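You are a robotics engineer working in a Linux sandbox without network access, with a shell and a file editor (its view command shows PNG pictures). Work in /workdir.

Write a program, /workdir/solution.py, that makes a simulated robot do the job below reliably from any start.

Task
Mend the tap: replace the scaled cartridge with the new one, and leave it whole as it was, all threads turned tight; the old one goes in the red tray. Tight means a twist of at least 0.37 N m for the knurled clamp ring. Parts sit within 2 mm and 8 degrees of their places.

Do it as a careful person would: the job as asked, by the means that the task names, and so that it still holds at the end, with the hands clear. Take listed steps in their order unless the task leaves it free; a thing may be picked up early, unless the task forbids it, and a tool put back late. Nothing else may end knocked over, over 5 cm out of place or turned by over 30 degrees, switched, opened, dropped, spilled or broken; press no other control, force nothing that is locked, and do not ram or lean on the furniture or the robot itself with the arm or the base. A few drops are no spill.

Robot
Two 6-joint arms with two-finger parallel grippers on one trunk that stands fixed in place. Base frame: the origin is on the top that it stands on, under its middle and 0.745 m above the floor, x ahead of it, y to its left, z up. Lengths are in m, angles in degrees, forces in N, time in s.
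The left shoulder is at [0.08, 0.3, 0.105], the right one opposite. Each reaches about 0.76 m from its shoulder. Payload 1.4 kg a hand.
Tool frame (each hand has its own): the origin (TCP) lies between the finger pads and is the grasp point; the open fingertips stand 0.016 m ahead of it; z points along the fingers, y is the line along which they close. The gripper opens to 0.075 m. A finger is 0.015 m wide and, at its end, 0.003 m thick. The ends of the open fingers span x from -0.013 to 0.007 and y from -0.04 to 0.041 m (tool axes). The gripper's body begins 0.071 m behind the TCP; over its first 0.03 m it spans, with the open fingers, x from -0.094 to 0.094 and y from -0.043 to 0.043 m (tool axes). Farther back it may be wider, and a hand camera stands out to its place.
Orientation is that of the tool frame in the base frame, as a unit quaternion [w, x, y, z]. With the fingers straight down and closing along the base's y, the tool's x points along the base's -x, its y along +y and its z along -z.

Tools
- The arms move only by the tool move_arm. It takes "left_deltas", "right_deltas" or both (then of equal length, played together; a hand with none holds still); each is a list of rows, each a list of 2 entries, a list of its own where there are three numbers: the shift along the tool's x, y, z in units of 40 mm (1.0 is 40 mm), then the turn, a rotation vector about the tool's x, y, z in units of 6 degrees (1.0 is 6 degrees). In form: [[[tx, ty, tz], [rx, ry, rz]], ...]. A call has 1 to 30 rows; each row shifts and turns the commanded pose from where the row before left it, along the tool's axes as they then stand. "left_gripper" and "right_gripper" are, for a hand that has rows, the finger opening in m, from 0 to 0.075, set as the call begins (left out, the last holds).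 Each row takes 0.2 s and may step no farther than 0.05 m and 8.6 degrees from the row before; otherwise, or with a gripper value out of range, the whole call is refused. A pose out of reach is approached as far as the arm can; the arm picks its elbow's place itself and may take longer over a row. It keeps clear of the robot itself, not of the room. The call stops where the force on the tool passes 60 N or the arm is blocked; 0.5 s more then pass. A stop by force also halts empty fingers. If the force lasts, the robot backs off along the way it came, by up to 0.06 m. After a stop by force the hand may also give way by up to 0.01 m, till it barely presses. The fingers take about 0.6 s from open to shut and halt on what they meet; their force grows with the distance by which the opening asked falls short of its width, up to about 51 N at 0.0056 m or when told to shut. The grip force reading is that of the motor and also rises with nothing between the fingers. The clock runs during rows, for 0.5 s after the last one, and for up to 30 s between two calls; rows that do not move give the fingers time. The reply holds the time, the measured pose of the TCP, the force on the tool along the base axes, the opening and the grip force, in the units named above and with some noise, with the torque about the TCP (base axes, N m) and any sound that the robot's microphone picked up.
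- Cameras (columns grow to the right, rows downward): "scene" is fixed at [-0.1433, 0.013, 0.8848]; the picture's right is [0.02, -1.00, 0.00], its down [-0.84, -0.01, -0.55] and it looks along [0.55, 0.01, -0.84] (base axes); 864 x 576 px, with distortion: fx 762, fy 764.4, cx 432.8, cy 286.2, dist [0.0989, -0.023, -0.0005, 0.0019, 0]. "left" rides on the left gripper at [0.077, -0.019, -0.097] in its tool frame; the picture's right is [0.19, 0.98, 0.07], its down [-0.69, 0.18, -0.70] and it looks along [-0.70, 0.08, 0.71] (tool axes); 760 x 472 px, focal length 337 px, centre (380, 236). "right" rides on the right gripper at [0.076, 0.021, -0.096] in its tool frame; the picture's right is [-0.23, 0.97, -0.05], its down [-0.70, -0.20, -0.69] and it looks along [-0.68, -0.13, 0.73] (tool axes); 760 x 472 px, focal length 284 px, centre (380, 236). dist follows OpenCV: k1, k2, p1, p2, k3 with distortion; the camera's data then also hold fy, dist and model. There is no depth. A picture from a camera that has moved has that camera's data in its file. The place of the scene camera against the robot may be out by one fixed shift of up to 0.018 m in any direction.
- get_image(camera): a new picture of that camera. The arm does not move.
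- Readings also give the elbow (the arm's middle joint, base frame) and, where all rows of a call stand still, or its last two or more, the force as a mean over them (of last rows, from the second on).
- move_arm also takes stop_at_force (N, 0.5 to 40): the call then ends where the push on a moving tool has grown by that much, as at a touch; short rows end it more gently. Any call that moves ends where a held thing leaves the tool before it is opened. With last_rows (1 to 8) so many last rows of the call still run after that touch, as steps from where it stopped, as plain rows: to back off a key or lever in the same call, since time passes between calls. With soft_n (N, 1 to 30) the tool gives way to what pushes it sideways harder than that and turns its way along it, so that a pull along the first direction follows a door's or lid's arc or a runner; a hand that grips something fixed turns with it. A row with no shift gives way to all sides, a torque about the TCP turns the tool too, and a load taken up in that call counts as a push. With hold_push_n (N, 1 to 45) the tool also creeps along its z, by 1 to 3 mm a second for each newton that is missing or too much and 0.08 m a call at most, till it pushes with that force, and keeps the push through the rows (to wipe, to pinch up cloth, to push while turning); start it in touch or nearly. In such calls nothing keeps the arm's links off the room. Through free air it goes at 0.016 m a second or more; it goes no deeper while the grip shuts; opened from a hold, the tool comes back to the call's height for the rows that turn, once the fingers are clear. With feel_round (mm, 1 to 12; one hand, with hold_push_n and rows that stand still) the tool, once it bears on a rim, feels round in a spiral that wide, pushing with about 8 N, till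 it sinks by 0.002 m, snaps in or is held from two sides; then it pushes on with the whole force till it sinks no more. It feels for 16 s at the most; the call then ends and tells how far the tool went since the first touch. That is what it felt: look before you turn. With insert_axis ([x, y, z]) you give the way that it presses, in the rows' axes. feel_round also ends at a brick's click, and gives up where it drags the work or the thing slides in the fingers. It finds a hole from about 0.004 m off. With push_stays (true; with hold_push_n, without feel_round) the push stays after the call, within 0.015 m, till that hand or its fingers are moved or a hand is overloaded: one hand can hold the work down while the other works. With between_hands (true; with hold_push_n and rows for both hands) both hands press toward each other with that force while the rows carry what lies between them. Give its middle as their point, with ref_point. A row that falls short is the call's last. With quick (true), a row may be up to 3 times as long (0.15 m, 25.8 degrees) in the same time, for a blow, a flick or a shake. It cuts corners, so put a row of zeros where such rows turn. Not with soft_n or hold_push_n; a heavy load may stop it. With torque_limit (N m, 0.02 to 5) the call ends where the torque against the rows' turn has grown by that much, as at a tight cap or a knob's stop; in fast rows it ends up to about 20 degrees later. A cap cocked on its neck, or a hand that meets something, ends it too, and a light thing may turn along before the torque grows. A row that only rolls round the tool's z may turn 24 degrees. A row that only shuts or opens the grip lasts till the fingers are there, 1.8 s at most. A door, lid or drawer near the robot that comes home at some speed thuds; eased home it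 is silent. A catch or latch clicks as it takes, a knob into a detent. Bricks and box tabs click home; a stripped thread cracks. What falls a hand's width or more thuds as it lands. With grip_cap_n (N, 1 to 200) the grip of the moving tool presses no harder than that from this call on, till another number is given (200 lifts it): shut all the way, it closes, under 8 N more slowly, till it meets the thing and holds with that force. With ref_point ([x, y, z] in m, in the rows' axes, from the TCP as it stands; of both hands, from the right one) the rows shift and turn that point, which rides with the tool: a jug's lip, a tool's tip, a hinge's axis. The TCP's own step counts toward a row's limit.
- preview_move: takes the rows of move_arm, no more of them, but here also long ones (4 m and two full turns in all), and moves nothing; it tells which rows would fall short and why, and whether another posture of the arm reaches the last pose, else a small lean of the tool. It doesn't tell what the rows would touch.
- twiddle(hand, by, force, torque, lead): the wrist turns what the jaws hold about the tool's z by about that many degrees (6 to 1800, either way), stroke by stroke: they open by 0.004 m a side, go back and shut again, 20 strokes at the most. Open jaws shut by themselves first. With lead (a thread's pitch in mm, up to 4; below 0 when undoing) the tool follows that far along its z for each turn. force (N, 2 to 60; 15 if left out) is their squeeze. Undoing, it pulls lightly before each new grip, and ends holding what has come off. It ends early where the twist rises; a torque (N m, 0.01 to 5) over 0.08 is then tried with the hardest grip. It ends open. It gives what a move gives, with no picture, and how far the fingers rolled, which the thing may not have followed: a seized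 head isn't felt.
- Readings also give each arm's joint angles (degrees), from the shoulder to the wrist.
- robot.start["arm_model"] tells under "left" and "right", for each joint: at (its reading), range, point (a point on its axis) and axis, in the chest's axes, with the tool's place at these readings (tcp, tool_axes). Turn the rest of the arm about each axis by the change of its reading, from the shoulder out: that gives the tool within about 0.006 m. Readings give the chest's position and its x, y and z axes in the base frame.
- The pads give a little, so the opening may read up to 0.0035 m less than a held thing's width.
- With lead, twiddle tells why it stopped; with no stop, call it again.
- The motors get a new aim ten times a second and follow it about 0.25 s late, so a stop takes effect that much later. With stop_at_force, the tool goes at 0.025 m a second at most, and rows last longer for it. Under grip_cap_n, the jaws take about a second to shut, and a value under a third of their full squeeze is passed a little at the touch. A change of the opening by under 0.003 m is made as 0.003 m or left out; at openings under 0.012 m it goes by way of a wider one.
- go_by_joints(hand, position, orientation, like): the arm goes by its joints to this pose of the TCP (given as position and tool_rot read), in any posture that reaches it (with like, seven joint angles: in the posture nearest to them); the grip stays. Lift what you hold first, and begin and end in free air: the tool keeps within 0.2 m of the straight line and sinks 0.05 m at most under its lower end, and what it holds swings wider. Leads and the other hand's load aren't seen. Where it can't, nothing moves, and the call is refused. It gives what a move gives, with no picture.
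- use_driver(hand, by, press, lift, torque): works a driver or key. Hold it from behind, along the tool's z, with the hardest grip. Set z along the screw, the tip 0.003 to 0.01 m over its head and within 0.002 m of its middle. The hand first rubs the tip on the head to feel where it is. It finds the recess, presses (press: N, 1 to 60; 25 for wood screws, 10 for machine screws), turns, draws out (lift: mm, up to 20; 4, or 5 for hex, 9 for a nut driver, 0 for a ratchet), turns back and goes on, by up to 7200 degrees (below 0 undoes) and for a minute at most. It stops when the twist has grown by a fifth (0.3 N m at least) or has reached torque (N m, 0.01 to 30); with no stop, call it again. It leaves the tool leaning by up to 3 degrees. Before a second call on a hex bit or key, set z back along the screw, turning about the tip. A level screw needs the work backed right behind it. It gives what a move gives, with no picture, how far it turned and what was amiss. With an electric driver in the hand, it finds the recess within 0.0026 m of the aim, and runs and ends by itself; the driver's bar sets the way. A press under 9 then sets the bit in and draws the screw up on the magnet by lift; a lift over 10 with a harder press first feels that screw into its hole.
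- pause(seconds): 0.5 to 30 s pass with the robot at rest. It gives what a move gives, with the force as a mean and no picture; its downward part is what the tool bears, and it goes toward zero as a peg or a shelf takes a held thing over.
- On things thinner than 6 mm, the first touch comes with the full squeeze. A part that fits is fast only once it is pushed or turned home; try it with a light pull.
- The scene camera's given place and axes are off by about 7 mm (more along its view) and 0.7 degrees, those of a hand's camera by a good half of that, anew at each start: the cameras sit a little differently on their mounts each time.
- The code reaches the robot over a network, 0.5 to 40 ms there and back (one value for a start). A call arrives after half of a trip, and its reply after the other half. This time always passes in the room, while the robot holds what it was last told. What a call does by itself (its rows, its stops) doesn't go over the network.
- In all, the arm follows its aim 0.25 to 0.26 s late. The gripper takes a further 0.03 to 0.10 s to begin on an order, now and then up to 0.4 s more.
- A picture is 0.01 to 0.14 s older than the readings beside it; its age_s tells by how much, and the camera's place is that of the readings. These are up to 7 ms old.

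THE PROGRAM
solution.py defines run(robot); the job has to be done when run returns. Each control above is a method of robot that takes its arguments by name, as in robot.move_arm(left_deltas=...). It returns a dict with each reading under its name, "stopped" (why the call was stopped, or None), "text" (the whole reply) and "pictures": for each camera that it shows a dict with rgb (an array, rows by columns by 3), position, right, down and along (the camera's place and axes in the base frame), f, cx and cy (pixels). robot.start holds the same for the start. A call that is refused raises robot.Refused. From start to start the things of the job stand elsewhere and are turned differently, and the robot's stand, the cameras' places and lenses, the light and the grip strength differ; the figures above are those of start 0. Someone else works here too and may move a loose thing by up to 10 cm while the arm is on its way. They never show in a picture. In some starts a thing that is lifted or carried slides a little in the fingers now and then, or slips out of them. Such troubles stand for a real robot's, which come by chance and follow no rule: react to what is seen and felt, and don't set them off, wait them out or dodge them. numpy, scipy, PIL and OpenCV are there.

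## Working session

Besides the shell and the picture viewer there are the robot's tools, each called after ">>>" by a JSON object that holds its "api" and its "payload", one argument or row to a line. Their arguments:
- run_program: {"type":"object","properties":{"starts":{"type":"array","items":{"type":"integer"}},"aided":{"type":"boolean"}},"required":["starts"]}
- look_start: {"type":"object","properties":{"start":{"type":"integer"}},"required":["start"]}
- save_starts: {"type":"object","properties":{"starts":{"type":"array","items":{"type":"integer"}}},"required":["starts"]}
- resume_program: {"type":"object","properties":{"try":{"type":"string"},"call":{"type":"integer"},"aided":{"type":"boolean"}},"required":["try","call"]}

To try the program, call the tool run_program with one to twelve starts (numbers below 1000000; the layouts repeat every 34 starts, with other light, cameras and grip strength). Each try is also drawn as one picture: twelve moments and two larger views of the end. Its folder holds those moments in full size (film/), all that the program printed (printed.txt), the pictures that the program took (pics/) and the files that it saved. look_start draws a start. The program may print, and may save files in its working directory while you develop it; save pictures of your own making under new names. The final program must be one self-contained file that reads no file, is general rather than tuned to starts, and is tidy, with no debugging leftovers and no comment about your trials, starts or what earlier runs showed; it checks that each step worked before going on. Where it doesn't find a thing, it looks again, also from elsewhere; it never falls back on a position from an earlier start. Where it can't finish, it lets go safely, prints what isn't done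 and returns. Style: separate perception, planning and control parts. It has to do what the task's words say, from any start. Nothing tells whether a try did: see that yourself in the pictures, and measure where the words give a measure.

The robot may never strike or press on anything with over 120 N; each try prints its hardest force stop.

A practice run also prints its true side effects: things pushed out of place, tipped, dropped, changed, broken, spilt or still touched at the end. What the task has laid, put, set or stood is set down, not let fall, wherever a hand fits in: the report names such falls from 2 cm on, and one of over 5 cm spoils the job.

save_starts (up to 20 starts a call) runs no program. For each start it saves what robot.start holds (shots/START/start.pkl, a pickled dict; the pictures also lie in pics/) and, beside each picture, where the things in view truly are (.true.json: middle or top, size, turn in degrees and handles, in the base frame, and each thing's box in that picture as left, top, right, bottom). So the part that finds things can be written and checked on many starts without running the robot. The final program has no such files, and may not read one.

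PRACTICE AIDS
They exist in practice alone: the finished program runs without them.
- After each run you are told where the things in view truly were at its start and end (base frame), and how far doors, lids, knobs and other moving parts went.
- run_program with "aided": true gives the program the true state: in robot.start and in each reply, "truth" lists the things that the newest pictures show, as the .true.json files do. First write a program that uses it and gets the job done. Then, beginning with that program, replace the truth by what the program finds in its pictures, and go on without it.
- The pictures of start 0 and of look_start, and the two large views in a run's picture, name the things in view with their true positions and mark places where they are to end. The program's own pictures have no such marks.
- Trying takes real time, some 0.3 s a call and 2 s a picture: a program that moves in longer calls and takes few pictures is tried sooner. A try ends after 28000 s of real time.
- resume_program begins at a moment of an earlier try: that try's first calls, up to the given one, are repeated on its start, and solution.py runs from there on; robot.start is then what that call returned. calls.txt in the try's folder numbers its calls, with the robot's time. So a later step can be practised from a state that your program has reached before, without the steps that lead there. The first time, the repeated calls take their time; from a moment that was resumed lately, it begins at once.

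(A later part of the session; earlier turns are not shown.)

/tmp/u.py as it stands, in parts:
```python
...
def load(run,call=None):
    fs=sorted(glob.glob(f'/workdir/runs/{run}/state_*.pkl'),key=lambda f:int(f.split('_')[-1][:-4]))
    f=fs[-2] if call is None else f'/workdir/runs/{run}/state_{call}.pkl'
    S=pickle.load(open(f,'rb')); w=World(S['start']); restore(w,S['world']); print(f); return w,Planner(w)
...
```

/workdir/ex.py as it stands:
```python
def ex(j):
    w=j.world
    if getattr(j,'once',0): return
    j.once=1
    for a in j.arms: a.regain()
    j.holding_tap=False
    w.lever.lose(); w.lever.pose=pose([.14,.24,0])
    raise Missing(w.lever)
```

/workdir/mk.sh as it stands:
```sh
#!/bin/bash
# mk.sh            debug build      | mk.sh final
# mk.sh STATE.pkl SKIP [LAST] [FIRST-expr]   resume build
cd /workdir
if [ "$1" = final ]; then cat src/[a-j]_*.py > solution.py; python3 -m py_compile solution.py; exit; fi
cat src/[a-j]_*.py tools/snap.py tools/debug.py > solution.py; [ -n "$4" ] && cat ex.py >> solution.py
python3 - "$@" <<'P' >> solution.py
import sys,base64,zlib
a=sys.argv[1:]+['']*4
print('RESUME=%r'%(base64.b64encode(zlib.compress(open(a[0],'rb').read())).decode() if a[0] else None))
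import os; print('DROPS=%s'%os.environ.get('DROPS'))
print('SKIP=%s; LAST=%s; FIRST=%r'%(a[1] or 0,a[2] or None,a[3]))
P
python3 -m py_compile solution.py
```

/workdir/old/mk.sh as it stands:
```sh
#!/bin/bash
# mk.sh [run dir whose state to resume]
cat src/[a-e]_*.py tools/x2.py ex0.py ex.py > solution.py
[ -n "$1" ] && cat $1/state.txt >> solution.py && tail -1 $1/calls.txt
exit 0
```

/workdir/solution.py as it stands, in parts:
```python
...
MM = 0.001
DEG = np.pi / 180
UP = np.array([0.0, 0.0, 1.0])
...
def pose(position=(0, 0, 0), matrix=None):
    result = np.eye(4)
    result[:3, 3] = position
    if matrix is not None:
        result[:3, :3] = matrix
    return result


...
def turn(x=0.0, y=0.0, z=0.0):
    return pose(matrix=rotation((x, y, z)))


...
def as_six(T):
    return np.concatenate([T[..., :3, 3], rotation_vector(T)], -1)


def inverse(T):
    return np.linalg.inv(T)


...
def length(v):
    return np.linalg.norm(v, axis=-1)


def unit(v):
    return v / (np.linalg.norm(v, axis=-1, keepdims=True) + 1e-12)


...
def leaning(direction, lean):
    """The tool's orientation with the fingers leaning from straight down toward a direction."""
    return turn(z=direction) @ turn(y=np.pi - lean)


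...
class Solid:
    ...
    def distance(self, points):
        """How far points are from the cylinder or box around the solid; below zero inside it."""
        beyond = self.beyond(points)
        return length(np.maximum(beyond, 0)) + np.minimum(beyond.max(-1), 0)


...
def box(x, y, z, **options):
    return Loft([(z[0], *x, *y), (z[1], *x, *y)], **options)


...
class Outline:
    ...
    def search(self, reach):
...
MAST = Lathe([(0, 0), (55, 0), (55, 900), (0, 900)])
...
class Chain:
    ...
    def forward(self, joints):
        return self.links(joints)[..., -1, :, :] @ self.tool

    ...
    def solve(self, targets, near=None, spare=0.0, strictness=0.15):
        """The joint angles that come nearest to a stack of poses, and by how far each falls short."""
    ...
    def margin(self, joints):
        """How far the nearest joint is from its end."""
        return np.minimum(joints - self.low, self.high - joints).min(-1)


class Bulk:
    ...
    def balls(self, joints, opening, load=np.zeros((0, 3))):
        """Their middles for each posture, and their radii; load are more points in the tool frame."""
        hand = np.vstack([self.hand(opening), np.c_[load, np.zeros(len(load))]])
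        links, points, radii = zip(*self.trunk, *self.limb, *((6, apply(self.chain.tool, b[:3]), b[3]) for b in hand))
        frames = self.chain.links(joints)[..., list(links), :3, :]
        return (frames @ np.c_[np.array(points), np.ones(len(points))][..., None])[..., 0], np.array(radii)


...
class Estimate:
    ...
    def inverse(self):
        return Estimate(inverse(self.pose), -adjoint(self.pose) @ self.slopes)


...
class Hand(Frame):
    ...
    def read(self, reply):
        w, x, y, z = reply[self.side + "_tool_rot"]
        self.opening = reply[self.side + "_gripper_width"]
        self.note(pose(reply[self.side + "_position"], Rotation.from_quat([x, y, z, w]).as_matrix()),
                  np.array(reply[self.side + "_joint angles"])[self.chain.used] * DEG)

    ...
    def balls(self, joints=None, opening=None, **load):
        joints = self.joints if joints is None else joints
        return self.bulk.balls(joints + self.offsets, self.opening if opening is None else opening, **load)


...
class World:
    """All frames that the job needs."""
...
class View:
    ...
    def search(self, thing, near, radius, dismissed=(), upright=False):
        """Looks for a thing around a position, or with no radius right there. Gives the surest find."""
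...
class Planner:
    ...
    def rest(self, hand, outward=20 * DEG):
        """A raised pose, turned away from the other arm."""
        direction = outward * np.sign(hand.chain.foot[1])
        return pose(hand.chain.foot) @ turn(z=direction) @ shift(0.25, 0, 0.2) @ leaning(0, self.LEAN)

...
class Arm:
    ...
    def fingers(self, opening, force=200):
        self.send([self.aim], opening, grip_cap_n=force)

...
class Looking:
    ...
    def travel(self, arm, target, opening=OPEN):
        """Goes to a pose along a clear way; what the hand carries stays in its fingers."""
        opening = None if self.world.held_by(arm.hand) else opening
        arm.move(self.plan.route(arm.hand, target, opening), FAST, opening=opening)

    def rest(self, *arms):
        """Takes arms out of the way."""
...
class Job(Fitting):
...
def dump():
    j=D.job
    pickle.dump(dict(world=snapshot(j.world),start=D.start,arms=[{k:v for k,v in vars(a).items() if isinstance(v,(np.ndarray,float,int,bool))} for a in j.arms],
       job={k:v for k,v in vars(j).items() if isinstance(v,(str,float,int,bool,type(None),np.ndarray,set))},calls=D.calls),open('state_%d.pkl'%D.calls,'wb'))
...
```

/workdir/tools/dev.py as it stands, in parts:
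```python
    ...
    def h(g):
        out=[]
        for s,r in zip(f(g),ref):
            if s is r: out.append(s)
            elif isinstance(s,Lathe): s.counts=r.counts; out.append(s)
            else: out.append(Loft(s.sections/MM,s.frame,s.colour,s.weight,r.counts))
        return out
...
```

>>> {"api": "run_program", "payload": {
  "starts": [48,49,50,51,52,53,54,55],
  "aided": true
}}

```text
start 48: the program ran to its end; ended at 632 s after 379 calls; force stops 0; side effects: none; picture: runs/046_start48/film.png
truly, at the start (base frame, m): spare basin mixer middle [0.308, 0.1, 0.052], turned -88.0 degrees; new cartridge middle [0.17, 0.32, 0.03], turned 154.0 degrees; dome cover middle [0.34, 0.101, 0.112], turned -88.0 degrees; mixer lever middle [0.307, 0.1, 0.149], turned -88.0 degrees; lever plug middle [0.34, 0.101, 0.158], turned -88.0 degrees; red tray top [0.357, -0.066, -0.004], turned -80.0 degrees; mixer leaflet middle [0.535, 0.294, 0.124], turned -83.0 degrees; grey spares tray middle [0.261, 0.355, -0.002], turned -85.0 degrees; red tray middle [0.357, -0.066, 0.006], turned -80.0 degrees; orange t-shirt middle [0.563, -0.073, 0.013], its own corners (two of the hem, then the upper outer ends) [[0.611, -0.045, -0.005], [0.56, -0.079, -0.007], [0.525, -0.014, -0.007], [0.617, -0.183, -0.007]], the middle of its top edge [0.521, -0.112, -0.007], 22% lying open
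truly, at the end (base frame, m): spare basin mixer middle [0.308, 0.1, 0.052], turned -88.0 degrees; new cartridge middle [0.339, 0.101, 0.112], turned -87.0 degrees; knurled clamp ring middle [0.34, 0.101, 0.11], turned -63.0 degrees; dome cover middle [0.205, -0.076, 0.008], turned 77.0 degrees; mixer lever middle [0.299, 0.366, 0.012], turned -40.0 degrees; lever plug middle [0.32, 0.391, 0.022], turned -40.0 degrees; scaled cartridge middle [0.338, -0.089, 0.03], turned -140.0 degrees; red tray top [0.357, -0.066, -0.004], turned -80.0 degrees; grey spares tray middle [0.261, 0.355, -0.002], turned -85.0 degrees; mixer leaflet middle [0.535, 0.294, 0.124], turned -83.0 degrees; red tray middle [0.357, -0.066, 0.006], turned -80.0 degrees; orange t-shirt middle [0.563, -0.073, 0.013], its own corners (two of the hem, then the upper outer ends) [[0.611, -0.045, -0.005], [0.56, -0.079, -0.007], [0.525, -0.014, -0.007], [0.617, -0.183, -0.007]], the middle of its top edge [0.521, -0.112, -0.007], 22% lying open
Trouble: the dome slipped out of the fingers
Trouble: the clamp ring slipped out of the fingers
Trouble: the clamp ring slipped out of the fingers
Trouble: a pose was out of reach
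Trouble: a pose was out of reach
Trouble: a pose was out of reach
Trouble: a pose was out of reach
Trouble: a pose was out of reach
Trouble: a pose was out of reach
Trouble: a pose was out of reach
Trouble: a pose was out of reach
Stopped: a pose was out of reach
Not done: put on the dome; put on the lever; check that the old cartridge is still in the red tray

start 49: the program ran to its end; ended at 905 s after 509 calls; force stops 0; side effects: none; picture: runs/046_start49/film.png
truly, at the start (base frame, m): spare basin mixer middle [0.362, 0.119, 0.052], turned -84.0 degrees; new cartridge middle [0.266, 0.327, 0.03], turned -21.0 degrees; dome cover middle [0.394, 0.122, 0.113], turned -84.0 degrees; mixer lever middle [0.361, 0.118, 0.149], turned -84.0 degrees; lever plug middle [0.394, 0.122, 0.159], turned -84.0 degrees; grey spares tray middle [0.31, 0.38, -0.002], turned -85.0 degrees; mixer leaflet middle [0.573, 0.33, 0.125], turned -81.0 degrees; red tray middle [0.362, -0.107, 0.006], turned -46.0 degrees; orange t-shirt middle [0.605, -0.048, 0.014], its own corners (two of the hem, then the upper outer ends) [[0.652, -0.02, -0.005], [0.601, -0.055, -0.006], [0.566, 0.01, -0.007], [0.66, -0.158, -0.006]], the middle of its top edge [0.563, -0.088, -0.006], 22% lying open
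truly, at the end (base frame, m): spare basin mixer middle [0.362, 0.119, 0.052], turned -83.0 degrees; dome cover middle [0.394, 0.123, 0.113], turned -98.0 degrees; mixer lever middle [0.361, 0.118, 0.149], turned -83.0 degrees; lever plug middle [0.394, 0.123, 0.159], turned -83.0 degrees; scaled cartridge middle [0.36, -0.105, 0.03], turned -140.0 degrees; red tray top [0.362, -0.107, -0.004], turned -46.0 degrees; grey spares tray middle [0.31, 0.38, -0.002], turned -85.0 degrees; mixer leaflet middle [0.573, 0.33, 0.125], turned -81.0 degrees; red tray middle [0.362, -0.107, 0.006], turned -46.0 degrees
Trouble: the dome slipped out of the fingers
Trouble: the clamp ring slipped out of the fingers
Trouble: the lever slipped out of the fingers
The tap is mended.

start 50: the program ran to its end; ended at 637 s after 388 calls; force stops 0; side effects: none; picture: runs/046_start50/film.png
truly, at the start (base frame, m): spare basin mixer middle [0.224, 0.116, 0.058], turned -93.0 degrees; new cartridge middle [0.184, 0.3, 0.036], turned 81.0 degrees; dome cover middle [0.256, 0.114, 0.118], turned -93.0 degrees; mixer lever middle [0.223, 0.116, 0.155], turned -93.0 degrees; lever plug middle [0.256, 0.114, 0.165], turned -93.0 degrees; red tray top [0.288, -0.066, 0.002], turned -64.0 degrees; mixer leaflet middle [0.525, 0.254, 0.13], turned -93.0 degrees; grey spares tray middle [0.286, 0.325, 0.004], turned -99.0 degrees; orange t-shirt middle [0.499, -0.118, 0.02], its own corners (two of the hem, then the upper outer ends) [[0.551, -0.098, 0.001], [0.495, -0.124, -0.001], [0.47, -0.054, -0.001], [0.536, -0.235, -0.001]], the middle of its top edge [0.452, -0.15, 0.0], 22% lying open; red tray middle [0.288, -0.066, 0.012], turned -64.0 degrees
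truly, at the end (base frame, m): spare basin mixer middle [0.224, 0.116, 0.058], turned -93.0 degrees; new cartridge middle [0.254, 0.114, 0.118], turned -94.0 degrees; knurled clamp ring middle [0.256, 0.114, 0.116], turned -16.0 degrees; dome cover middle [0.034, 0.158, 0.014], turned -98.0 degrees; mixer lever middle [0.312, 0.322, 0.019], turned -40.0 degrees; lever plug middle [0.333, 0.347, 0.028], turned -40.0 degrees; scaled cartridge middle [0.287, -0.088, 0.036], turned -160.0 degrees; red tray top [0.288, -0.066, 0.002], turned -64.0 degrees; grey spares tray middle [0.286, 0.325, 0.004], turned -99.0 degrees; mixer leaflet middle [0.525, 0.254, 0.13], turned -93.0 degrees; red tray middle [0.288, -0.066, 0.012], turned -64.0 degrees; orange t-shirt middle [0.499, -0.118, 0.02], its own corners (two of the hem, then the upper outer ends) [[0.551, -0.098, 0.001], [0.495, -0.124, -0.001], [0.47, -0.054, -0.001], [0.536, -0.235, -0.001]], the middle of its top edge [0.452, -0.15, 0.0], 22% lying open
Trouble: the dome slipped out of the fingers
Trouble: the clamp ring slipped out of the fingers
Trouble: the clamp ring slipped out of the fingers
Trouble: the dome is not where it was
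Trouble: a pose was out of reach
Trouble: a pose was out of reach
Trouble: a pose was out of reach
Trouble: a pose was out of reach
Trouble: a pose was out of reach
Trouble: a pose was out of reach
Trouble: a pose was out of reach
Stopped: a pose was out of reach
Not done: put on the dome; put on the lever; check that the old cartridge is still in the red tray

start 51: the program ran to its end; ended at 251 s after 152 calls; force stops 0; side effects: mt worn was dropped, not set down; picture: runs/046_start51/film.png
truly, at the start (base frame, m): spare basin mixer middle [0.334, 0.208, 0.057], turned -61.0 degrees; new cartridge middle [0.228, 0.434, 0.035], turned -124.0 degrees; dome cover middle [0.363, 0.223, 0.118], turned -61.0 degrees; mixer lever middle [0.333, 0.207, 0.154], turned -61.0 degrees; lever plug middle [0.363, 0.223, 0.164], turned -61.0 degrees; red tray top [0.366, 0.034, 0.001], turned -83.0 degrees; mixer leaflet middle [0.579, 0.438, 0.13], turned -86.0 degrees; grey spares tray middle [0.302, 0.49, 0.003], turned -101.0 degrees; red tray middle [0.366, 0.034, 0.011], turned -83.0 degrees; orange t-shirt middle [0.59, 0.051, 0.019], its own corners (two of the hem, then the upper outer ends) [[0.638, 0.08, 0.0], [0.587, 0.045, -0.001], [0.552, 0.109, -0.002], [0.646, -0.058, -0.001]], the middle of its top edge [0.549, 0.012, -0.001], 22% lying open
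truly, at the end (base frame, m): spare basin mixer middle [0.334, 0.208, 0.057], turned -61.0 degrees; new cartridge middle [0.228, 0.434, 0.035], turned -124.0 degrees; knurled clamp ring middle [0.154, 0.068, 0.005], turned -95.0 degrees; dome cover middle [0.265, 0.548, 0.018], turned 39.0 degrees; mixer lever middle [0.335, 0.434, 0.018], turned -20.0 degrees; lever plug middle [0.346, 0.466, 0.028], turned -20.0 degrees; scaled cartridge middle [0.578, 0.217, 0.016], turned 77.0 degrees; red tray top [0.366, 0.034, 0.001], turned -83.0 degrees; grey spares tray middle [0.302, 0.49, 0.003], turned -101.0 degrees; mixer leaflet middle [0.579, 0.438, 0.13], turned -86.0 degrees; red tray middle [0.366, 0.034, 0.011], turned -83.0 degrees
Trouble: the old cartridge slipped out of the fingers
Trouble: no reachable pose to grip the old cartridge
Trouble: no reachable pose to grip the old cartridge
Trouble: no reachable pose to grip the old cartridge
Trouble: no reachable pose to grip the old cartridge
Trouble: no reachable pose to grip the old cartridge
Trouble: no reachable pose to grip the old cartridge
Trouble: no reachable pose to grip the old cartridge
Stopped: no reachable pose to grip the old cartridge
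Not done: move the old cartridge to the red tray; fit the new cartridge; screw the clamp ring tight; put on the dome; put on the lever; check that the old cartridge is still in the red tray

start 52: the program ran to its end; ended at 629 s after 427 calls; force stops 0; side effects: none; picture: runs/046_start52/film.png
truly, at the start (base frame, m): spare basin mixer middle [0.344, 0.099, 0.06], turned -70.0 degrees; new cartridge middle [0.267, 0.272, 0.038], turned -50.0 degrees; dome cover middle [0.374, 0.11, 0.12], turned -70.0 degrees; mixer lever middle [0.343, 0.099, 0.157], turned -70.0 degrees; lever plug middle [0.374, 0.11, 0.166], turned -70.0 degrees; red tray top [0.363, -0.061, 0.004], turned -79.0 degrees; grey spares tray middle [0.323, 0.32, 0.006], turned -85.0 degrees; mixer leaflet middle [0.559, 0.392, 0.132], turned -83.0 degrees; red tray middle [0.363, -0.061, 0.014], turned -79.0 degrees; orange t-shirt middle [0.603, -0.042, 0.021], its own corners (two of the hem, then the upper outer ends) [[0.65, -0.014, 0.003], [0.6, -0.049, 0.001], [0.564, 0.015, 0.001], [0.659, -0.152, 0.001]], the middle of its top edge [0.562, -0.082, 0.001], 22% lying open
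truly, at the end (base frame, m): spare basin mixer middle [0.35, 0.106, 0.06], turned -73.0 degrees; new cartridge middle [0.379, 0.115, 0.119], turned -73.0 degrees; knurled clamp ring middle [0.38, 0.115, 0.117], turned -6.0 degrees; dome cover middle [0.0, 0.111, 0.016], turned -91.0 degrees; mixer lever middle [0.364, 0.336, 0.02], turned -1.0 degrees; lever plug middle [0.364, 0.37, 0.03], turned -1.0 degrees; scaled cartridge middle [0.355, -0.086, 0.038], turned -61.0 degrees; red tray middle [0.363, -0.061, 0.014], turned -79.0 degrees
Trouble: the dome slipped out of the fingers
Trouble: the new cartridge slipped out of the fingers
Trouble: test drop
Trouble: the dome slipped out of the fingers
Trouble: a pose was out of reach
Trouble: a pose was out of reach
Trouble: a pose was out of reach
Trouble: a pose was out of reach
Trouble: a pose was out of reach
Trouble: a pose was out of reach
Trouble: a pose was out of reach
Stopped: a pose was out of reach
Not done: put on the dome; put on the lever; check that the old cartridge is still in the red tray

start 53: the program ran to its end; ended at 684 s after 448 calls; force stops 0; side effects: none; picture: runs/046_start53/film.png
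truly, at the start (base frame, m): spare basin mixer middle [0.172, 0.058, 0.057], turned -101.0 degrees; new cartridge middle [0.2, 0.252, 0.035], turned 65.0 degrees; dome cover middle [0.203, 0.052, 0.118], turned -101.0 degrees; mixer lever middle [0.171, 0.059, 0.154], turned -101.0 degrees; lever plug middle [0.203, 0.052, 0.164], turned -101.0 degrees; red tray top [0.244, -0.146, 0.001], turned -88.0 degrees; orange t-shirt middle [0.462, -0.167, 0.019], its own corners (two of the hem, then the upper outer ends) [[0.514, -0.149, 0.0], [0.457, -0.173, -0.001], [0.435, -0.103, -0.002], [0.495, -0.286, -0.001]], the middle of its top edge [0.413, -0.198, -0.001], 22% lying open; grey spares tray middle [0.26, 0.293, 0.003], turned -91.0 degrees; mixer leaflet middle [0.515, 0.153, 0.13], turned -91.0 degrees; red tray middle [0.244, -0.146, 0.011], turned -88.0 degrees
truly, at the end (base frame, m): spare basin mixer middle [0.172, 0.062, 0.057], turned -101.0 degrees; dome cover middle [0.203, 0.056, 0.118], turned -101.0 degrees; mixer lever middle [0.171, 0.062, 0.154], turned -101.0 degrees; lever plug middle [0.203, 0.056, 0.164], turned -101.0 degrees; scaled cartridge middle [0.243, -0.146, 0.035], turned -77.0 degrees; red tray top [0.244, -0.146, 0.001], turned -88.0 degrees; grey spares tray middle [0.26, 0.293, 0.003], turned -91.0 degrees; red tray middle [0.244, -0.146, 0.011], turned -88.0 degrees; orange t-shirt middle [0.462, -0.167, 0.019], its own corners (two of the hem, then the upper outer ends) [[0.514, -0.149, 0.0], [0.457, -0.173, -0.001], [0.435, -0.103, -0.002], [0.495, -0.286, -0.001]], the middle of its top edge [0.413, -0.198, -0.001], 22% lying open; mixer leaflet middle [0.515, 0.153, 0.13], turned -91.0 degrees
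Trouble: the lever slipped out of the fingers
Trouble: the clamp ring slipped out of the fingers
Trouble: the old cartridge slipped out of the fingers
The tap is mended.

start 54: the program ran to its end; ended at 697 s after 443 calls; force stops 0; side effects: none; picture: runs/046_start54/film.png
truly, at the start (base frame, m): spare basin mixer middle [0.195, 0.093, 0.051], turned -128.0 degrees; new cartridge middle [0.348, 0.2, 0.029], turned 61.0 degrees; dome cover middle [0.221, 0.073, 0.112], turned -128.0 degrees; mixer lever middle [0.194, 0.094, 0.148], turned -128.0 degrees; lever plug middle [0.221, 0.073, 0.158], turned -128.0 degrees; red tray top [0.153, -0.119, -0.005], turned -101.0 degrees; orange t-shirt middle [0.321, -0.289, 0.013], its own corners (two of the hem, then the upper outer ends) [[0.374, -0.305, -0.006], [0.314, -0.291, -0.007], [0.338, -0.221, -0.008], [0.278, -0.404, -0.007]], the middle of its top edge [0.264, -0.285, -0.007], 22% lying open; grey spares tray middle [0.408, 0.19, -0.003], turned -140.0 degrees; red tray middle [0.153, -0.119, 0.005], turned -101.0 degrees; mixer leaflet middle [0.622, 0.01, 0.124], turned -131.0 degrees
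truly, at the end (base frame, m): spare basin mixer middle [0.195, 0.093, 0.051], turned -128.0 degrees; dome cover middle [0.221, 0.073, 0.112], turned -127.0 degrees; mixer lever middle [0.194, 0.093, 0.148], turned -127.0 degrees; lever plug middle [0.221, 0.073, 0.158], turned -127.0 degrees; scaled cartridge middle [0.132, -0.146, 0.014], turned 69.0 degrees; red tray top [0.153, -0.119, -0.005], turned -101.0 degrees; orange t-shirt middle [0.321, -0.289, 0.013], its own corners (two of the hem, then the upper outer ends) [[0.374, -0.305, -0.006], [0.314, -0.291, -0.007], [0.338, -0.221, -0.008], [0.278, -0.404, -0.007]], the middle of its top edge [0.264, -0.285, -0.007], 22% lying open; grey spares tray middle [0.408, 0.19, -0.003], turned -140.0 degrees; red tray middle [0.153, -0.119, 0.005], turned -101.0 degrees
Trouble: the clamp ring slipped out of the fingers
Trouble: the old cartridge slipped out of the fingers
Trouble: the old cartridge slipped out of the fingers
The tap is mended.

start 55: the program ran to its end; ended at 792 s after 536 calls; force stops 0; side effects: none; picture: runs/046_start55/film.png
truly, at the start (base frame, m): spare basin mixer middle [0.182, 0.027, 0.057], turned -120.0 degrees; new cartridge middle [0.176, 0.214, 0.035], turned 131.0 degrees; dome cover middle [0.21, 0.011, 0.118], turned -120.0 degrees; mixer lever middle [0.181, 0.028, 0.154], turned -120.0 degrees; lever plug middle [0.21, 0.011, 0.164], turned -120.0 degrees; red tray top [0.33, -0.201, 0.001], turned -89.0 degrees; red tray middle [0.33, -0.201, 0.011], turned -89.0 degrees; grey spares tray middle [0.261, 0.25, 0.003], turned -84.0 degrees; orange t-shirt middle [0.53, -0.192, 0.019], its own corners (two of the hem, then the upper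 outer ends) [[0.581, -0.169, 0.0], [0.526, -0.198, -0.001], [0.498, -0.13, -0.002], [0.573, -0.307, -0.001]], the middle of its top edge [0.485, -0.226, -0.001], 22% lying open; mixer leaflet middle [0.541, 0.133, 0.13], turned -92.0 degrees
truly, at the end (base frame, m): spare basin mixer middle [0.181, 0.028, 0.057], turned -118.0 degrees; dome cover middle [0.209, 0.014, 0.118], turned -117.0 degrees; mixer lever middle [0.18, 0.029, 0.154], turned -117.0 degrees; lever plug middle [0.209, 0.014, 0.164], turned -117.0 degrees; scaled cartridge middle [0.314, -0.194, 0.02], turned -38.0 degrees; grey spares tray middle [0.261, 0.25, 0.003], turned -84.0 degrees; red tray middle [0.33, -0.201, 0.011], turned -89.0 degrees; orange t-shirt middle [0.53, -0.192, 0.019], its own corners (two of the hem, then the upper outer ends) [[0.581, -0.169, 0.0], [0.526, -0.198, -0.001], [0.498, -0.13, -0.002], [0.573, -0.307, -0.001]], the middle of its top edge [0.485, -0.226, -0.001], 22% lying open; mixer leaflet middle [0.541, 0.133, 0.13], turned -92.0 degrees
Trouble: the clamp ring slipped out of the fingers
Trouble: the old cartridge is not in the red tray
Trouble: the old cartridge slipped out of the fingers
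Trouble: the old cartridge slipped out of the fingers
The tap is mended.
```

```bash
cd /workdir; for s in 48 50 52; do echo == $s; grep -n "TEST DROP" -A3 runs/046_start$s/say.txt | grep -A1 "DROP dome" | cut -c1-150; n=$(grep -n "out of reach" runs/046_start$s/say.txt | head -1 | cut -d: -f1); sed -n "$((n-14)),$((n+1))p" runs/046_start$s/say.txt | cut -c1-160; done; grep "TEST DROP" -A1 runs/046_start51/say.txt
```

```text
== 48
117:  55    80         !! TEST DROP dome ['set_down', 'travel']
118-  56    81         . move l 2 {'left_gripper': 0.075} [317.4 84.5 217.2] w75.0 g0 F [1 -0 0] Tz-0.01  
 350   596       see l tap True 0.66/0.66 n539 d[0.3 -0.6 -0.2 -0.0 -0.0 -0.3]  err[-2 1 1 0]
 350   596       see l clamp ring True 0.72/0.72 n157 d[0.0 -0.1 -0.2 0.0 0.0 -0.0]  ontap[-0.0 0.0 -0.4 -0.1 0.1 0.0] TRUE[0 0 -0 0 0 25]
 351   596       see r tap True 0.46/0.46 n654 d[1.8 -0.4 -2.2 0.1 0.2 0.1]  err[-2 1 1 0]
 351   596       see r clamp ring True 0.73/0.73 n87 d[-1.2 0.7 -0.6 -0.2 -0.6 -0.0]  ontap[-0.0 0.1 -0.5 -0.1 -0.1 -0.0] TRUE[0 0 -0 0 0 25]
 351   596     >confirm_seated clamp ring
 351   596 >attempt push_on dome
 351   596   >push_on dome
 351   596     >put_on dome
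 351   596       >fetch dome
 351   596         >pick_up dome _ choose_grip
 351   596           >grasp left dome choose_grip
 352   600             . move l 11 {'left_gripper': 0.075} [250.4 -0.8 177.7] w74.7 g0 F [-1 -0 -2] Tz-0.06  
 353   601             . go_b l 0  [250.1 -1.0 177.7] w74.7 g0 F [-1 0 -0] Tz-0.01  
 354   602             . go_b r 0  [347.1 58.1 29.2] w0.0 g40 F [2 0 3] Tz-0.02  
 354   602             !! TROUBLE Stopped a pose was out of reach
 354   602   >recover _
== 50
108:  53    75         !! TEST DROP dome ['take_off', 'pull_off']
109-  54    76         . move l 2 {'left_gripper': 0.075} [259.5 109.2 168.8] w74.9 g0 F [-1 1 -0] Tz0.02  
 366   609         see l red tray None  n0 d[0.0 0.0 0.0 -0.0 -0.0 0.0]  err[-2 -3 0 -0]
 366   609         see l old cartridge None  n0 d[-0.0 0.0 0.0 -0.0 0.0 -0.0]  err[-0 -4 1 1]
 366   609         see l lever None  n0 d[-0.0 0.0 0.0 0.0 -0.0 -0.0]  err[2 1 1 -1]
 366   609         see l leaflet None  n0 d[0.0 0.0 0.0 0.0 -0.0 -0.0] 
 366   609         search left dome 0.58 [30 158 -1 0 0 -0]
 366   609         see l dome True 0.58/0.58 n209 d[1.3 -1.2 3.3 -0.6 0.3 -0.1]  err[-2 2 2 0]
 366   609   >push_on dome
 366   609     >put_on dome
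 366   609       >fetch dome
 366   609         >pick_up dome _ choose_grip
 366   609           >grasp left dome choose_grip
 367   616             . move l 22 {'left_gripper': 0.075} [26.2 173.4 78.8] w74.9 g0 F [1 1 -1] Tz-0.06  
 368   617             . go_b l 0  [26.2 173.4 78.8] w74.9 g0 F [1 -0 0] Tz0.00  
 369   618             . go_b r 0  [302.4 -385.0 202.7] w74.9 g0 F [0 -0 -0] Tz0.02  
 369   618             !! TROUBLE Stopped a pose was out of reach
 369   618   >recover _
== 52
725: 390   582         !! TEST DROP dome ['line_up', 'travel']
726- 391   583         . move l 2 {'left_gripper': 0.075} [237.8 99.1 178.3] w74.5 g0 F [0 0 -1] Tz0.00  
 401   602         see l leaflet None  n0 d[0.0 0.0 0.0 -0.0 -0.0 -0.0] 
 401   602         search left dome 0.26 [60 5 12 28 -22 -77]
 402   608         . move l 20 {'left_gripper': 0.075} [-55.1 112.1 150.3] w75.0 g0 F [1 -2 2] Tz-0.04  
 403   608         see l tap True 0.57/0.57 n1052 d[4.8 0.2 -1.2 -0.2 -0.2 -0.4]  err[5 3 -3 2]
 403   608         see l grey tray True 0.70/0.70 n151 d[-0.1 0.3 -0.4 0.0 0.1 0.1] 
 403   608         see l red tray True 0.78/0.78 n195 d[-0.2 -0.1 -0.4 0.1 -0.0 -0.1]  err[6 1 -4 1]
 403   608         see l old cartridge True 0.37/0.38 n314 d[-0.1 -1.0 -1.2 0.2 0.2 -0.2]  err[6 1 -3 1]
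 403   608         see l lever True 0.35/0.31 n126 d[-0.4 -0.2 -0.5 -0.1 0.0 0.1]  err[1 7 -4 0]
 403   608         see l leaflet True 0.57/0.57 n257 d[0.1 -0.1 0.8 0.1 0.0 0.1] 
 403   608         search left dome 0.44 [62 -35 20 -24 -164 -52]
 403   608         see l dome True 0.74/0.72 n249 d[-1.9 0.1 0.0 -0.0 -0.0 -0.0]  err[64 -146 19 0]
 404   612         . move l 27 {'left_gripper': 0.075} [-87.2 76.5 192.9] w75.0 g0 F [0 0 -0] Tz-0.03  
 405   613         . go_b l 0  [-87.6 76.7 192.9] w75.0 g0 F [-1 1 0] Tz0.01  
 406   614         . go_b r 0  [286.8 -385.1 198.4] w74.3 g0 F [0 0 0] Tz-0.04  
 406   614         !! TROUBLE Stopped a pose was out of reach
 406   614   >recover _
 131   196         !! TEST DROP old cartridge ['take_off', 'pull_off']
 132   198         . move l 2 {'left_gripper': 0.075} [384.8 212.3 243.6] w75.2 g0 F [-1 0 -0] Tz0.02  
```

```bash
cd /workdir && cat src/[a-j]_*.py > solution.py; cat >> solution.py <<'E'

import pickle
def run(robot):
    j=Job(robot); w=j.world; j.rest(j.right,j.left); rng=np.random.default_rng(2); out=[]
    def selfd(h,q,o):
        m,r=h.bulk.balls(q,o); t,wr=len(h.bulk.trunk),h.bulk.first_of_hand-2
        return (length(m[...,:t,None,:]-m[...,None,wr:,:])-r[:t,None]-r[wr:]).min((-1,-2))
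    def mast(h,q,o):
        m,r=h.bulk.balls(q,o); return (MAST.distance(m)-r).min(-1)
    def plate(h,q,o):
        m,r=h.bulk.balls(q,o); return (box((-50,50),(-115,115),(0,62)).distance(m-h.chain.foot)-r)[...,7:].min(-1)
    def oth(h,q,o):
        m,r=h.bulk.balls(q,o); m2,r2=w.right.balls(); return (length(m[...,None,:]-m2)-r[:,None]-r2).min((-1,-2))
    arm=j.left; h=arm.hand
    def batch(kind,o,N):
        arm.fingers(o); n=0
        while n<N:
            if kind=='plate':
                p=h.chain.foot+[rng.uniform(-.03,.05),rng.choice([-1,1])*rng.uniform(.08,.11),rng.uniform(.01,.06)]
                away=unit(np.array([rng.uniform(0,1),np.sign(p[1]-.3)*rng.uniform(0,1),rng.uniform(0,1)])**3)
            elif kind=='mast':
                a=rng.uniform(-40,120)*DEG; away=np.array([np.cos(a),np.sin(a),0]); p=away*rng.uniform(0,.08)+UP*(.015+.3*rng.random()**3); away=unit(away+UP*rng.random()**2)
            else:
                m2,r2=w.right.balls(); p=m2[rng.integers(7,25)]+rng.normal(size=3)*.05; away=unit(np.array([rng.normal()*.4,rng.random(),rng.random()]))
                if p[2]<.02: continue
            T=pose(p)@leaning(rng.uniform(0,6.28),rng.uniform(-20,45)*DEG)@turn(x=rng.uniform(-20,20)*DEG)
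            Ts=np.array([pose(away*d)@T for d in np.linspace(.1 if kind=='arm' else .08,0,21)])
            q,s=h.chain.solve(Ts[[0,-1]])
            if s.max()>.3*MM or h.chain.margin(q).min()<2*DEG: continue
            d=dict(self=selfd(h,q,o),mast=mast(h,q,o),plate=plate(h,q,o),arm=oth(h,q,o))
            if any(v.min()<(.06 if k=='arm' else .025) for k,v in d.items() if k!=kind): continue
            if not (d[kind][0]>dict(plate=.02,mast=.01,arm=.055)[kind] and d[kind][1]<dict(plate=-.012,mast=-.02,arm=.005)[kind]): continue
            q,s=h.chain.solve(Ts)
            way=np.vstack([np.linspace(arm.aim,q[0],10)[:-1],q]); poses=h.chain.forward(way)
            rows=[[(st[:3]/0.04).tolist(),(st[3:]/(6*DEG)).tolist()] for st in as_six(inverse(poses[:-1])@poses[1:])]
            r=robot.preview_move(left_deltas=rows)
            out.append((kind,o,way,r['text'],w.right.joints.copy(),w.right.opening)); n+=1
    for o in (.07,.03):
        batch('plate',o,100); batch('mast',o,150)
    for roll,p in ((90,(.3,.05,.25)),(-90,(.33,.0,.25)),(0,(.3,0,.27))):
        j.travel(j.right,pose(p)@leaning(70*DEG,(50 if roll else 22)*DEG)@turn(z=roll*DEG),0.0)
        batch('arm',.07,130)
    pickle.dump((out,dict(robot.start)),open('prev.pkl','wb'))
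E
```

```text
(no output)
```

>>> {"api": "run_program", "payload": {
  "starts": [237],
  "aided": true
}}

```text
start 237: the program crashed; ended at 2473 s after 770 calls; force stops 0; side effects: none; picture: runs/047_start237/film.png
truly, at the start (base frame, m): spare basin mixer middle [0.258, 0.122, 0.056], turned -95.0 degrees; new cartridge middle [0.406, 0.259, 0.034], turned -29.0 degrees; dome cover middle [0.29, 0.119, 0.116], turned -95.0 degrees; mixer lever middle [0.257, 0.122, 0.153], turned -95.0 degrees; lever plug middle [0.29, 0.119, 0.163], turned -95.0 degrees; red tray top [0.224, -0.128, 0.0], turned -129.0 degrees; orange t-shirt middle [0.381, -0.247, 0.018], its own corners (two of the hem, then the upper outer ends) [[0.434, -0.261, -0.001], [0.374, -0.249, -0.003], [0.395, -0.179, -0.003], [0.34, -0.363, -0.003]], the middle of its top edge [0.323, -0.245, -0.002], 22% lying open; grey spares tray middle [0.48, 0.276, 0.002], turned -109.0 degrees; red tray middle [0.224, -0.128, 0.01], turned -129.0 degrees; mixer leaflet middle [0.629, 0.038, 0.128], turned -130.0 degrees
truly, at the end (base frame, m): spare basin mixer middle [0.258, 0.122, 0.056], turned -95.0 degrees; new cartridge middle [0.406, 0.259, 0.034], turned -29.0 degrees; dome cover middle [0.29, 0.119, 0.116], turned -95.0 degrees; mixer lever middle [0.257, 0.122, 0.153], turned -95.0 degrees; lever plug middle [0.29, 0.119, 0.163], turned -95.0 degrees; red tray top [0.224, -0.128, 0.0], turned -129.0 degrees; red tray middle [0.224, -0.128, 0.01], turned -129.0 degrees; grey spares tray middle [0.48, 0.276, 0.002], turned -109.0 degrees; orange t-shirt middle [0.381, -0.247, 0.018], its own corners (two of the hem, then the upper outer ends) [[0.434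, -0.261, -0.001], [0.374, -0.249, -0.003], [0.395, -0.179, -0.003], [0.34, -0.363, -0.003]], the middle of its top edge [0.323, -0.245, -0.002], 22% lying open; mixer leaflet middle [0.629, 0.038, 0.128], turned -130.0 degrees
Traceback (most recent call last):
  File "solution.py", line 2523, in run
    j.travel(j.right,pose(p)@leaning(70*DEG,(50 if roll else 22)*DEG)@turn(z=roll*DEG),0.0)
    ~~~~~~~~^^^^^^^^^^^^^^^^^^^^^^^^^^^^^^^^^^^^^^^^^^^^^^^^^^^^^^^^^^^^^^^^^^^^^^^^^^^^^^^
  File "solution.py", line 1852, in travel
    arm.move(self.plan.route(arm.hand, target, opening), FAST, opening=opening)
             ~~~~~~~~~~~~~~~^^^^^^^^^^^^^^^^^^^^^^^^^^^
  File "solution.py", line 1415, in route
    raise Unreachable("a pose is out of reach")
<run_path>.Unreachable: a pose is out of reach
```

```bash
cd /workdir && ls runs/047_start237 && cat src/[a-j]_*.py > solution.py; cat > tools/prev.py <<'E'

import pickle
def run(robot):
    j=Job(robot); w=j.world; j.rest(j.right,j.left); rng=np.random.default_rng(2); out=[]
    def metrics(h,q,o):
        m,r=h.bulk.balls(q,o); t,wr=len(h.bulk.trunk),h.bulk.first_of_hand-2; m2,r2=w.right.balls()
        return dict(self=(length(m[...,:t,None,:]-m[...,None,wr:,:])-r[:t,None]-r[wr:]).min((-1,-2)),mast=(MAST.distance(m)-r).min(-1),
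          plate=(box((-50,50),(-115,115),(0,62)).distance(m-h.chain.foot)-r)[...,7:].min(-1),arm=(length(m[...,None,:]-m2)-r[:,None]-r2).min((-1,-2)))
    arm=j.left; h=arm.hand
    def one(kind):
        if kind=='plate':
            p=h.chain.foot+[rng.uniform(-.03,.05),rng.choice([-1,1])*rng.uniform(.08,.11),rng.uniform(.01,.06)]
            away=unit(np.array([rng.uniform(0,1),np.sign(p[1]-.3)*rng.uniform(0,1),rng.uniform(0,1)])**3)
        elif kind=='mast':
            a=rng.uniform(-40,150)*DEG; away=np.array([np.cos(a),np.sin(a),0]); p=away*rng.uniform(0,.08)+UP*(.015+.3*rng.random()**3); away=unit(away+UP*rng.random()**2)
        else:
            p=M2[rng.integers(7,25)]+rng.normal(size=3)*.05; away=unit(np.array([rng.normal()*.4,rng.random(),rng.random()])); p[2]=max(p[2],.02)
        T=pose(p)@leaning(rng.uniform(0,6.28),rng.uniform(-20,45)*DEG)@turn(x=rng.uniform(-20,20)*DEG)
        return np.array([pose(away*d)@T for d in np.linspace(.1 if kind!='plate' else .08,0,21)])
    def batch(kind,o,N):
        arm.fingers(o); n=0
        for _ in range(40):
            A=np.array([one(kind) for _ in range(600)])
            q,s=h.chain.solve(A[:,[0,-1]]); ok=((s<.3*MM)&(h.chain.margin(q)>2*DEG)).reshape(-1,2).all(1)
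            for k,v in metrics(h,q,o).items():
                v=v.reshape(-1,2)
                ok&=(v.min(1)>(.06 if k=='arm' else .025)) if k!=kind else (v[:,0]>dict(plate=.02,mast=.02,arm=.055)[kind])&(v[:,1]<dict(plate=-.012,mast=-.02,arm=.005)[kind])
            for Ts in A[ok][:N-n]:
                q,s=h.chain.solve(Ts)
                way=np.vstack([np.linspace(arm.aim,q[0],10)[:-1],q]); poses=h.chain.forward(way)
                rows=[[(st[:3]/0.04).tolist(),(st[3:]/(6*DEG)).tolist()] for st in as_six(inverse(poses[:-1])@poses[1:])]
                r=robot.preview_move(left_deltas=rows)
                out.append((kind,o,way,r['text'],w.right.joints.copy(),w.right.opening)); n+=1
            if n>=N: break
        pickle.dump((out,dict(robot.start)),open('prev.pkl','wb'))
    for o in (.07,.03):
        batch('plate',o,100); batch('mast',o,160)
    for roll,p in ((90,(.3,.05,.25)),(-90,(.33,.0,.25))):
        j.travel(j.right,pose(p)@leaning(70*DEG,50*DEG)@turn(z=roll*DEG),0.0); M2=w.right.balls()[0]
        batch('arm',.07,170)
E
cat tools/prev.py >> solution.py
```

```text
calls.txt
film
film.png
pics
printed.txt
solution.py
```

>>> {"api": "run_program", "payload": {
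  "starts": [237],
  "aided": true
}}

```text
start 237: the program ran to its end; ended at 78 s after 482 calls; force stops 0; side effects: none; picture: runs/048_start237/film.png
truly, at the start (base frame, m): spare basin mixer middle [0.258, 0.122, 0.056], turned -95.0 degrees; new cartridge middle [0.406, 0.259, 0.034], turned -29.0 degrees; dome cover middle [0.29, 0.119, 0.116], turned -95.0 degrees; mixer lever middle [0.257, 0.122, 0.153], turned -95.0 degrees; lever plug middle [0.29, 0.119, 0.163], turned -95.0 degrees; red tray top [0.224, -0.128, 0.0], turned -129.0 degrees; orange t-shirt middle [0.381, -0.247, 0.018], its own corners (two of the hem, then the upper outer ends) [[0.434, -0.261, -0.001], [0.374, -0.249, -0.003], [0.395, -0.179, -0.003], [0.34, -0.363, -0.003]], the middle of its top edge [0.323, -0.245, -0.002], 22% lying open; grey spares tray middle [0.48, 0.276, 0.002], turned -109.0 degrees; red tray middle [0.224, -0.128, 0.01], turned -129.0 degrees; mixer leaflet middle [0.629, 0.038, 0.128], turned -130.0 degrees
truly, at the end (base frame, m): spare basin mixer middle [0.258, 0.122, 0.056], turned -95.0 degrees; new cartridge middle [0.406, 0.259, 0.034], turned -29.0 degrees; dome cover middle [0.29, 0.119, 0.116], turned -95.0 degrees; mixer lever middle [0.257, 0.122, 0.153], turned -95.0 degrees; lever plug middle [0.29, 0.119, 0.163], turned -95.0 degrees; red tray top [0.224, -0.128, 0.0], turned -129.0 degrees; red tray middle [0.224, -0.128, 0.01], turned -129.0 degrees; grey spares tray middle [0.48, 0.276, 0.002], turned -109.0 degrees; orange t-shirt middle [0.381, -0.247, 0.018], its own corners (two of the hem, then the upper outer ends) [[0.434, -0.261, -0.001], [0.374, -0.249, -0.003], [0.395, -0.179, -0.003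], [0.34, -0.363, -0.003]], the middle of its top edge [0.323, -0.245, -0.002], 22% lying open; mixer leaflet middle [0.629, 0.038, 0.128], turned -130.0 degrees
```

```bash
cd /workdir && export OMP_NUM_THREADS=1 OPENBLAS_NUM_THREADS=1; ./mk.sh final; cat > /tmp/v6.py <<'E'
import re,collections
exec(open('/workdir/tools/dev.py').read())
out,st=pickle.load(open('runs/048_start237/prev.pkl','rb'))
w=World(st); p=Planner(w); h=w.left
S=collections.defaultdict(list); C=collections.Counter()
for kind,o,way,t,qr,orr in out:
    m=re.search(r'\(row (\d+): ([^;]*);',t); k=int(m.group(1)) if m else 30
    C[kind,'early' if k<11 else 'ok' if k==30 else m.group(2)]+=1
    if k<11: continue
    S[kind].append((o,(way[k-1]+way[min(k,29)])/2,k==30,qr,orr))
if __name__=='__main__':
  print(C)
  for kind in S:
    R=[]
    for o,q,ok,qr,orr in S[kind]:
        m,r=h.bulk.balls(q,o); m,r=m[7:],r[7:]
        if kind=='plate': m=m-h.chain.foot; d=box((-36,36),(-100,100),(0,50)).distance(m)-r
        elif kind=='mast': d=MAST.distance(m)-r
        else:
            m2,r2=w.right.bulk.balls(qr,orr); dd=length(m[:,None]-m2)-r2; d=dd.min(1)-r
        i=d.argmin(); R.append([ok,d[i]*1000,i-8,*m[i]*1000,r[i]*1000,dd[i].argmin()-15 if kind=='arm' else 0])
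    R=np.array(R); print(kind,np.percentile(R[R[:,0]==0,1],[0,5,25,50,75,90,97,100]))
    print(R[np.argsort(R[:,1])][::len(R)//22+1].round())
E
python3 /tmp/v6.py
```

```text
Counter({('mast', "the arm would meet the robot's body"): 173, ('plate', "the arm would meet the robot's body"): 126, ('mast', 'early'): 90, ('mast', 'ok'): 57, ('arm', 'ok'): 21, ('arm', 'the arm would meet the other arm'): 4, ('plate', 'ok'): 1})
plate [-6.66 -4.7  -0.54  4.06  8.71 11.31 12.68 15.73]
[[   0.   -7.   23.   31.   95.   11.    2.    0.]
 [   0.   -5.   13.   31.   97.   14.    2.    0.]
 [   0.   -4.   23.   32.   98.   18.    2.    0.]
 [   0.   -3.   23.   34.   99.   32.    2.    0.]
 [   0.   -2.   23.   36.   97.   44.    2.    0.]
 [   0.   -1.   23.   33.  101.   46.    2.    0.]
 [   0.    1.   23.   39.  -81.   17.    2.    0.]
 [   1.    1.   13.   39.  -92.   15.    2.    0.]
 [   0.    2.   19.   30.  108.   57.    9.    0.]
 [   0.    2.   21.   42.  -87.   36.    4.    0.]
 [   0.    3.   23.   21.  105.   22.    2.    0.]
 [   0.    4.   23.  -15.  106.    8.    2.    0.]
 [   0.    5.   23.   43.   81.   33.    2.    0.]
 [   0.    6.   23.  -33.  101.   58.    2.    0.]
 [   0.    8.   19.  -20.  115.   58.    9.    0.]
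 [   0.    8.   23.  -32.  103.   59.    2.    0.]
 [   0.    9.   23.   22.  111.   52.    2.    0.]
 [   0.   10.   21.   17.  114.   49.    4.    0.]
 [   0.   10.   23.   -6.   87.   62.    2.    0.]
 [   0.   11.   23.   45.  -88.   60.    2.    0.]
 [   0.   12.   13.   15. -107.   62.    2.    0.]
 [   0.   16.   23.   -8.  116.   58.    2.    0.]]
mast [-79.39 -52.64 -36.68 -23.7  -14.82  -9.68  -5.78   0.74]
[[  0. -79.  -2.   2.  10. 432.  35.   0.]
 [  0. -57.  -2.  12.  30. 328.  35.   0.]
 [  1. -53.  10. -11.  -1. 267.   9.   0.]
 [  0. -49.   4.  25.   0. 177.  19.   0.]
 [  1. -46.   4.  19.  20. 269.  19.   0.]
 [  0. -44.  -4.  51.   1. 277.  40.   0.]
 [  0. -40.   7.  25.  18. 120.  16.   0.]
 [  0. -38.   8.  31. -13. 180.  16.   0.]
 [  0. -35.   8.  -2.  36. 140.  16.   0.]
 [  0. -32.   4.  35.  25. 164.  19.   0.]
 [  0. -30.   8.  41.   3. 137.  16.   0.]
 [  0. -27.  14.  -4.  47. 268.  19.   0.]
 [  0. -25.   8.  43. -16. 141.  16.   0.]
 [  0. -23.   7.  43.  22.  75.  16.   0.]
 [  0. -21.  18. -24.  44. 166.  16.   0.]
 [  0. -20.   7.  48. -18. 103.  16.   0.]
 [  0. -18.   8.  47. -25.  95.  16.   0.]
 [  0. -15.  17. -23.  51.  97.  16.   0.]
 [  0. -13.   8.  46. -35.  95.  16.   0.]
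 [  0. -10.  14. -36.  53. 181.  19.   0.]
 [  0.  -8.   4.  50.  44. 165.  19.   0.]]
arm [-14.51 -13.96 -11.78 -10.39  -9.52  -8.8   -8.47  -8.32]
[[  1. -30.   7. 271. -31. 330.  16.   5.]
 [  1. -18.   8. 271.  -9. 309.  16.   8.]
 [  1. -16.   8. 221. -19. 330.  16.   4.]
 [  0. -15.  20. 303. -30. 328.   9.   6.]
 [  1. -13.  11. 280. -16. 300.   4.   8.]
 [  0. -11.  12. 246. -14. 333.   4.   4.]
 [  1.  -9.   7. 299.  63. 250.  16.  23.]
 [  0.  -8.  12. 281.  12. 311.   4.  17.]
 [  1.  -7.   8. 301.  14. 262.  16.  12.]
 [  1.  -6.   7. 332.  21. 263.  16.  20.]
 [  1.  -3.  18. 343.  33. 287.  16.  20.]
 [  1.   0.  22. 344.  17. 288.   4.  20.]
 [  1.   5.  11. 304.  69. 247.   4.  23.]]
```

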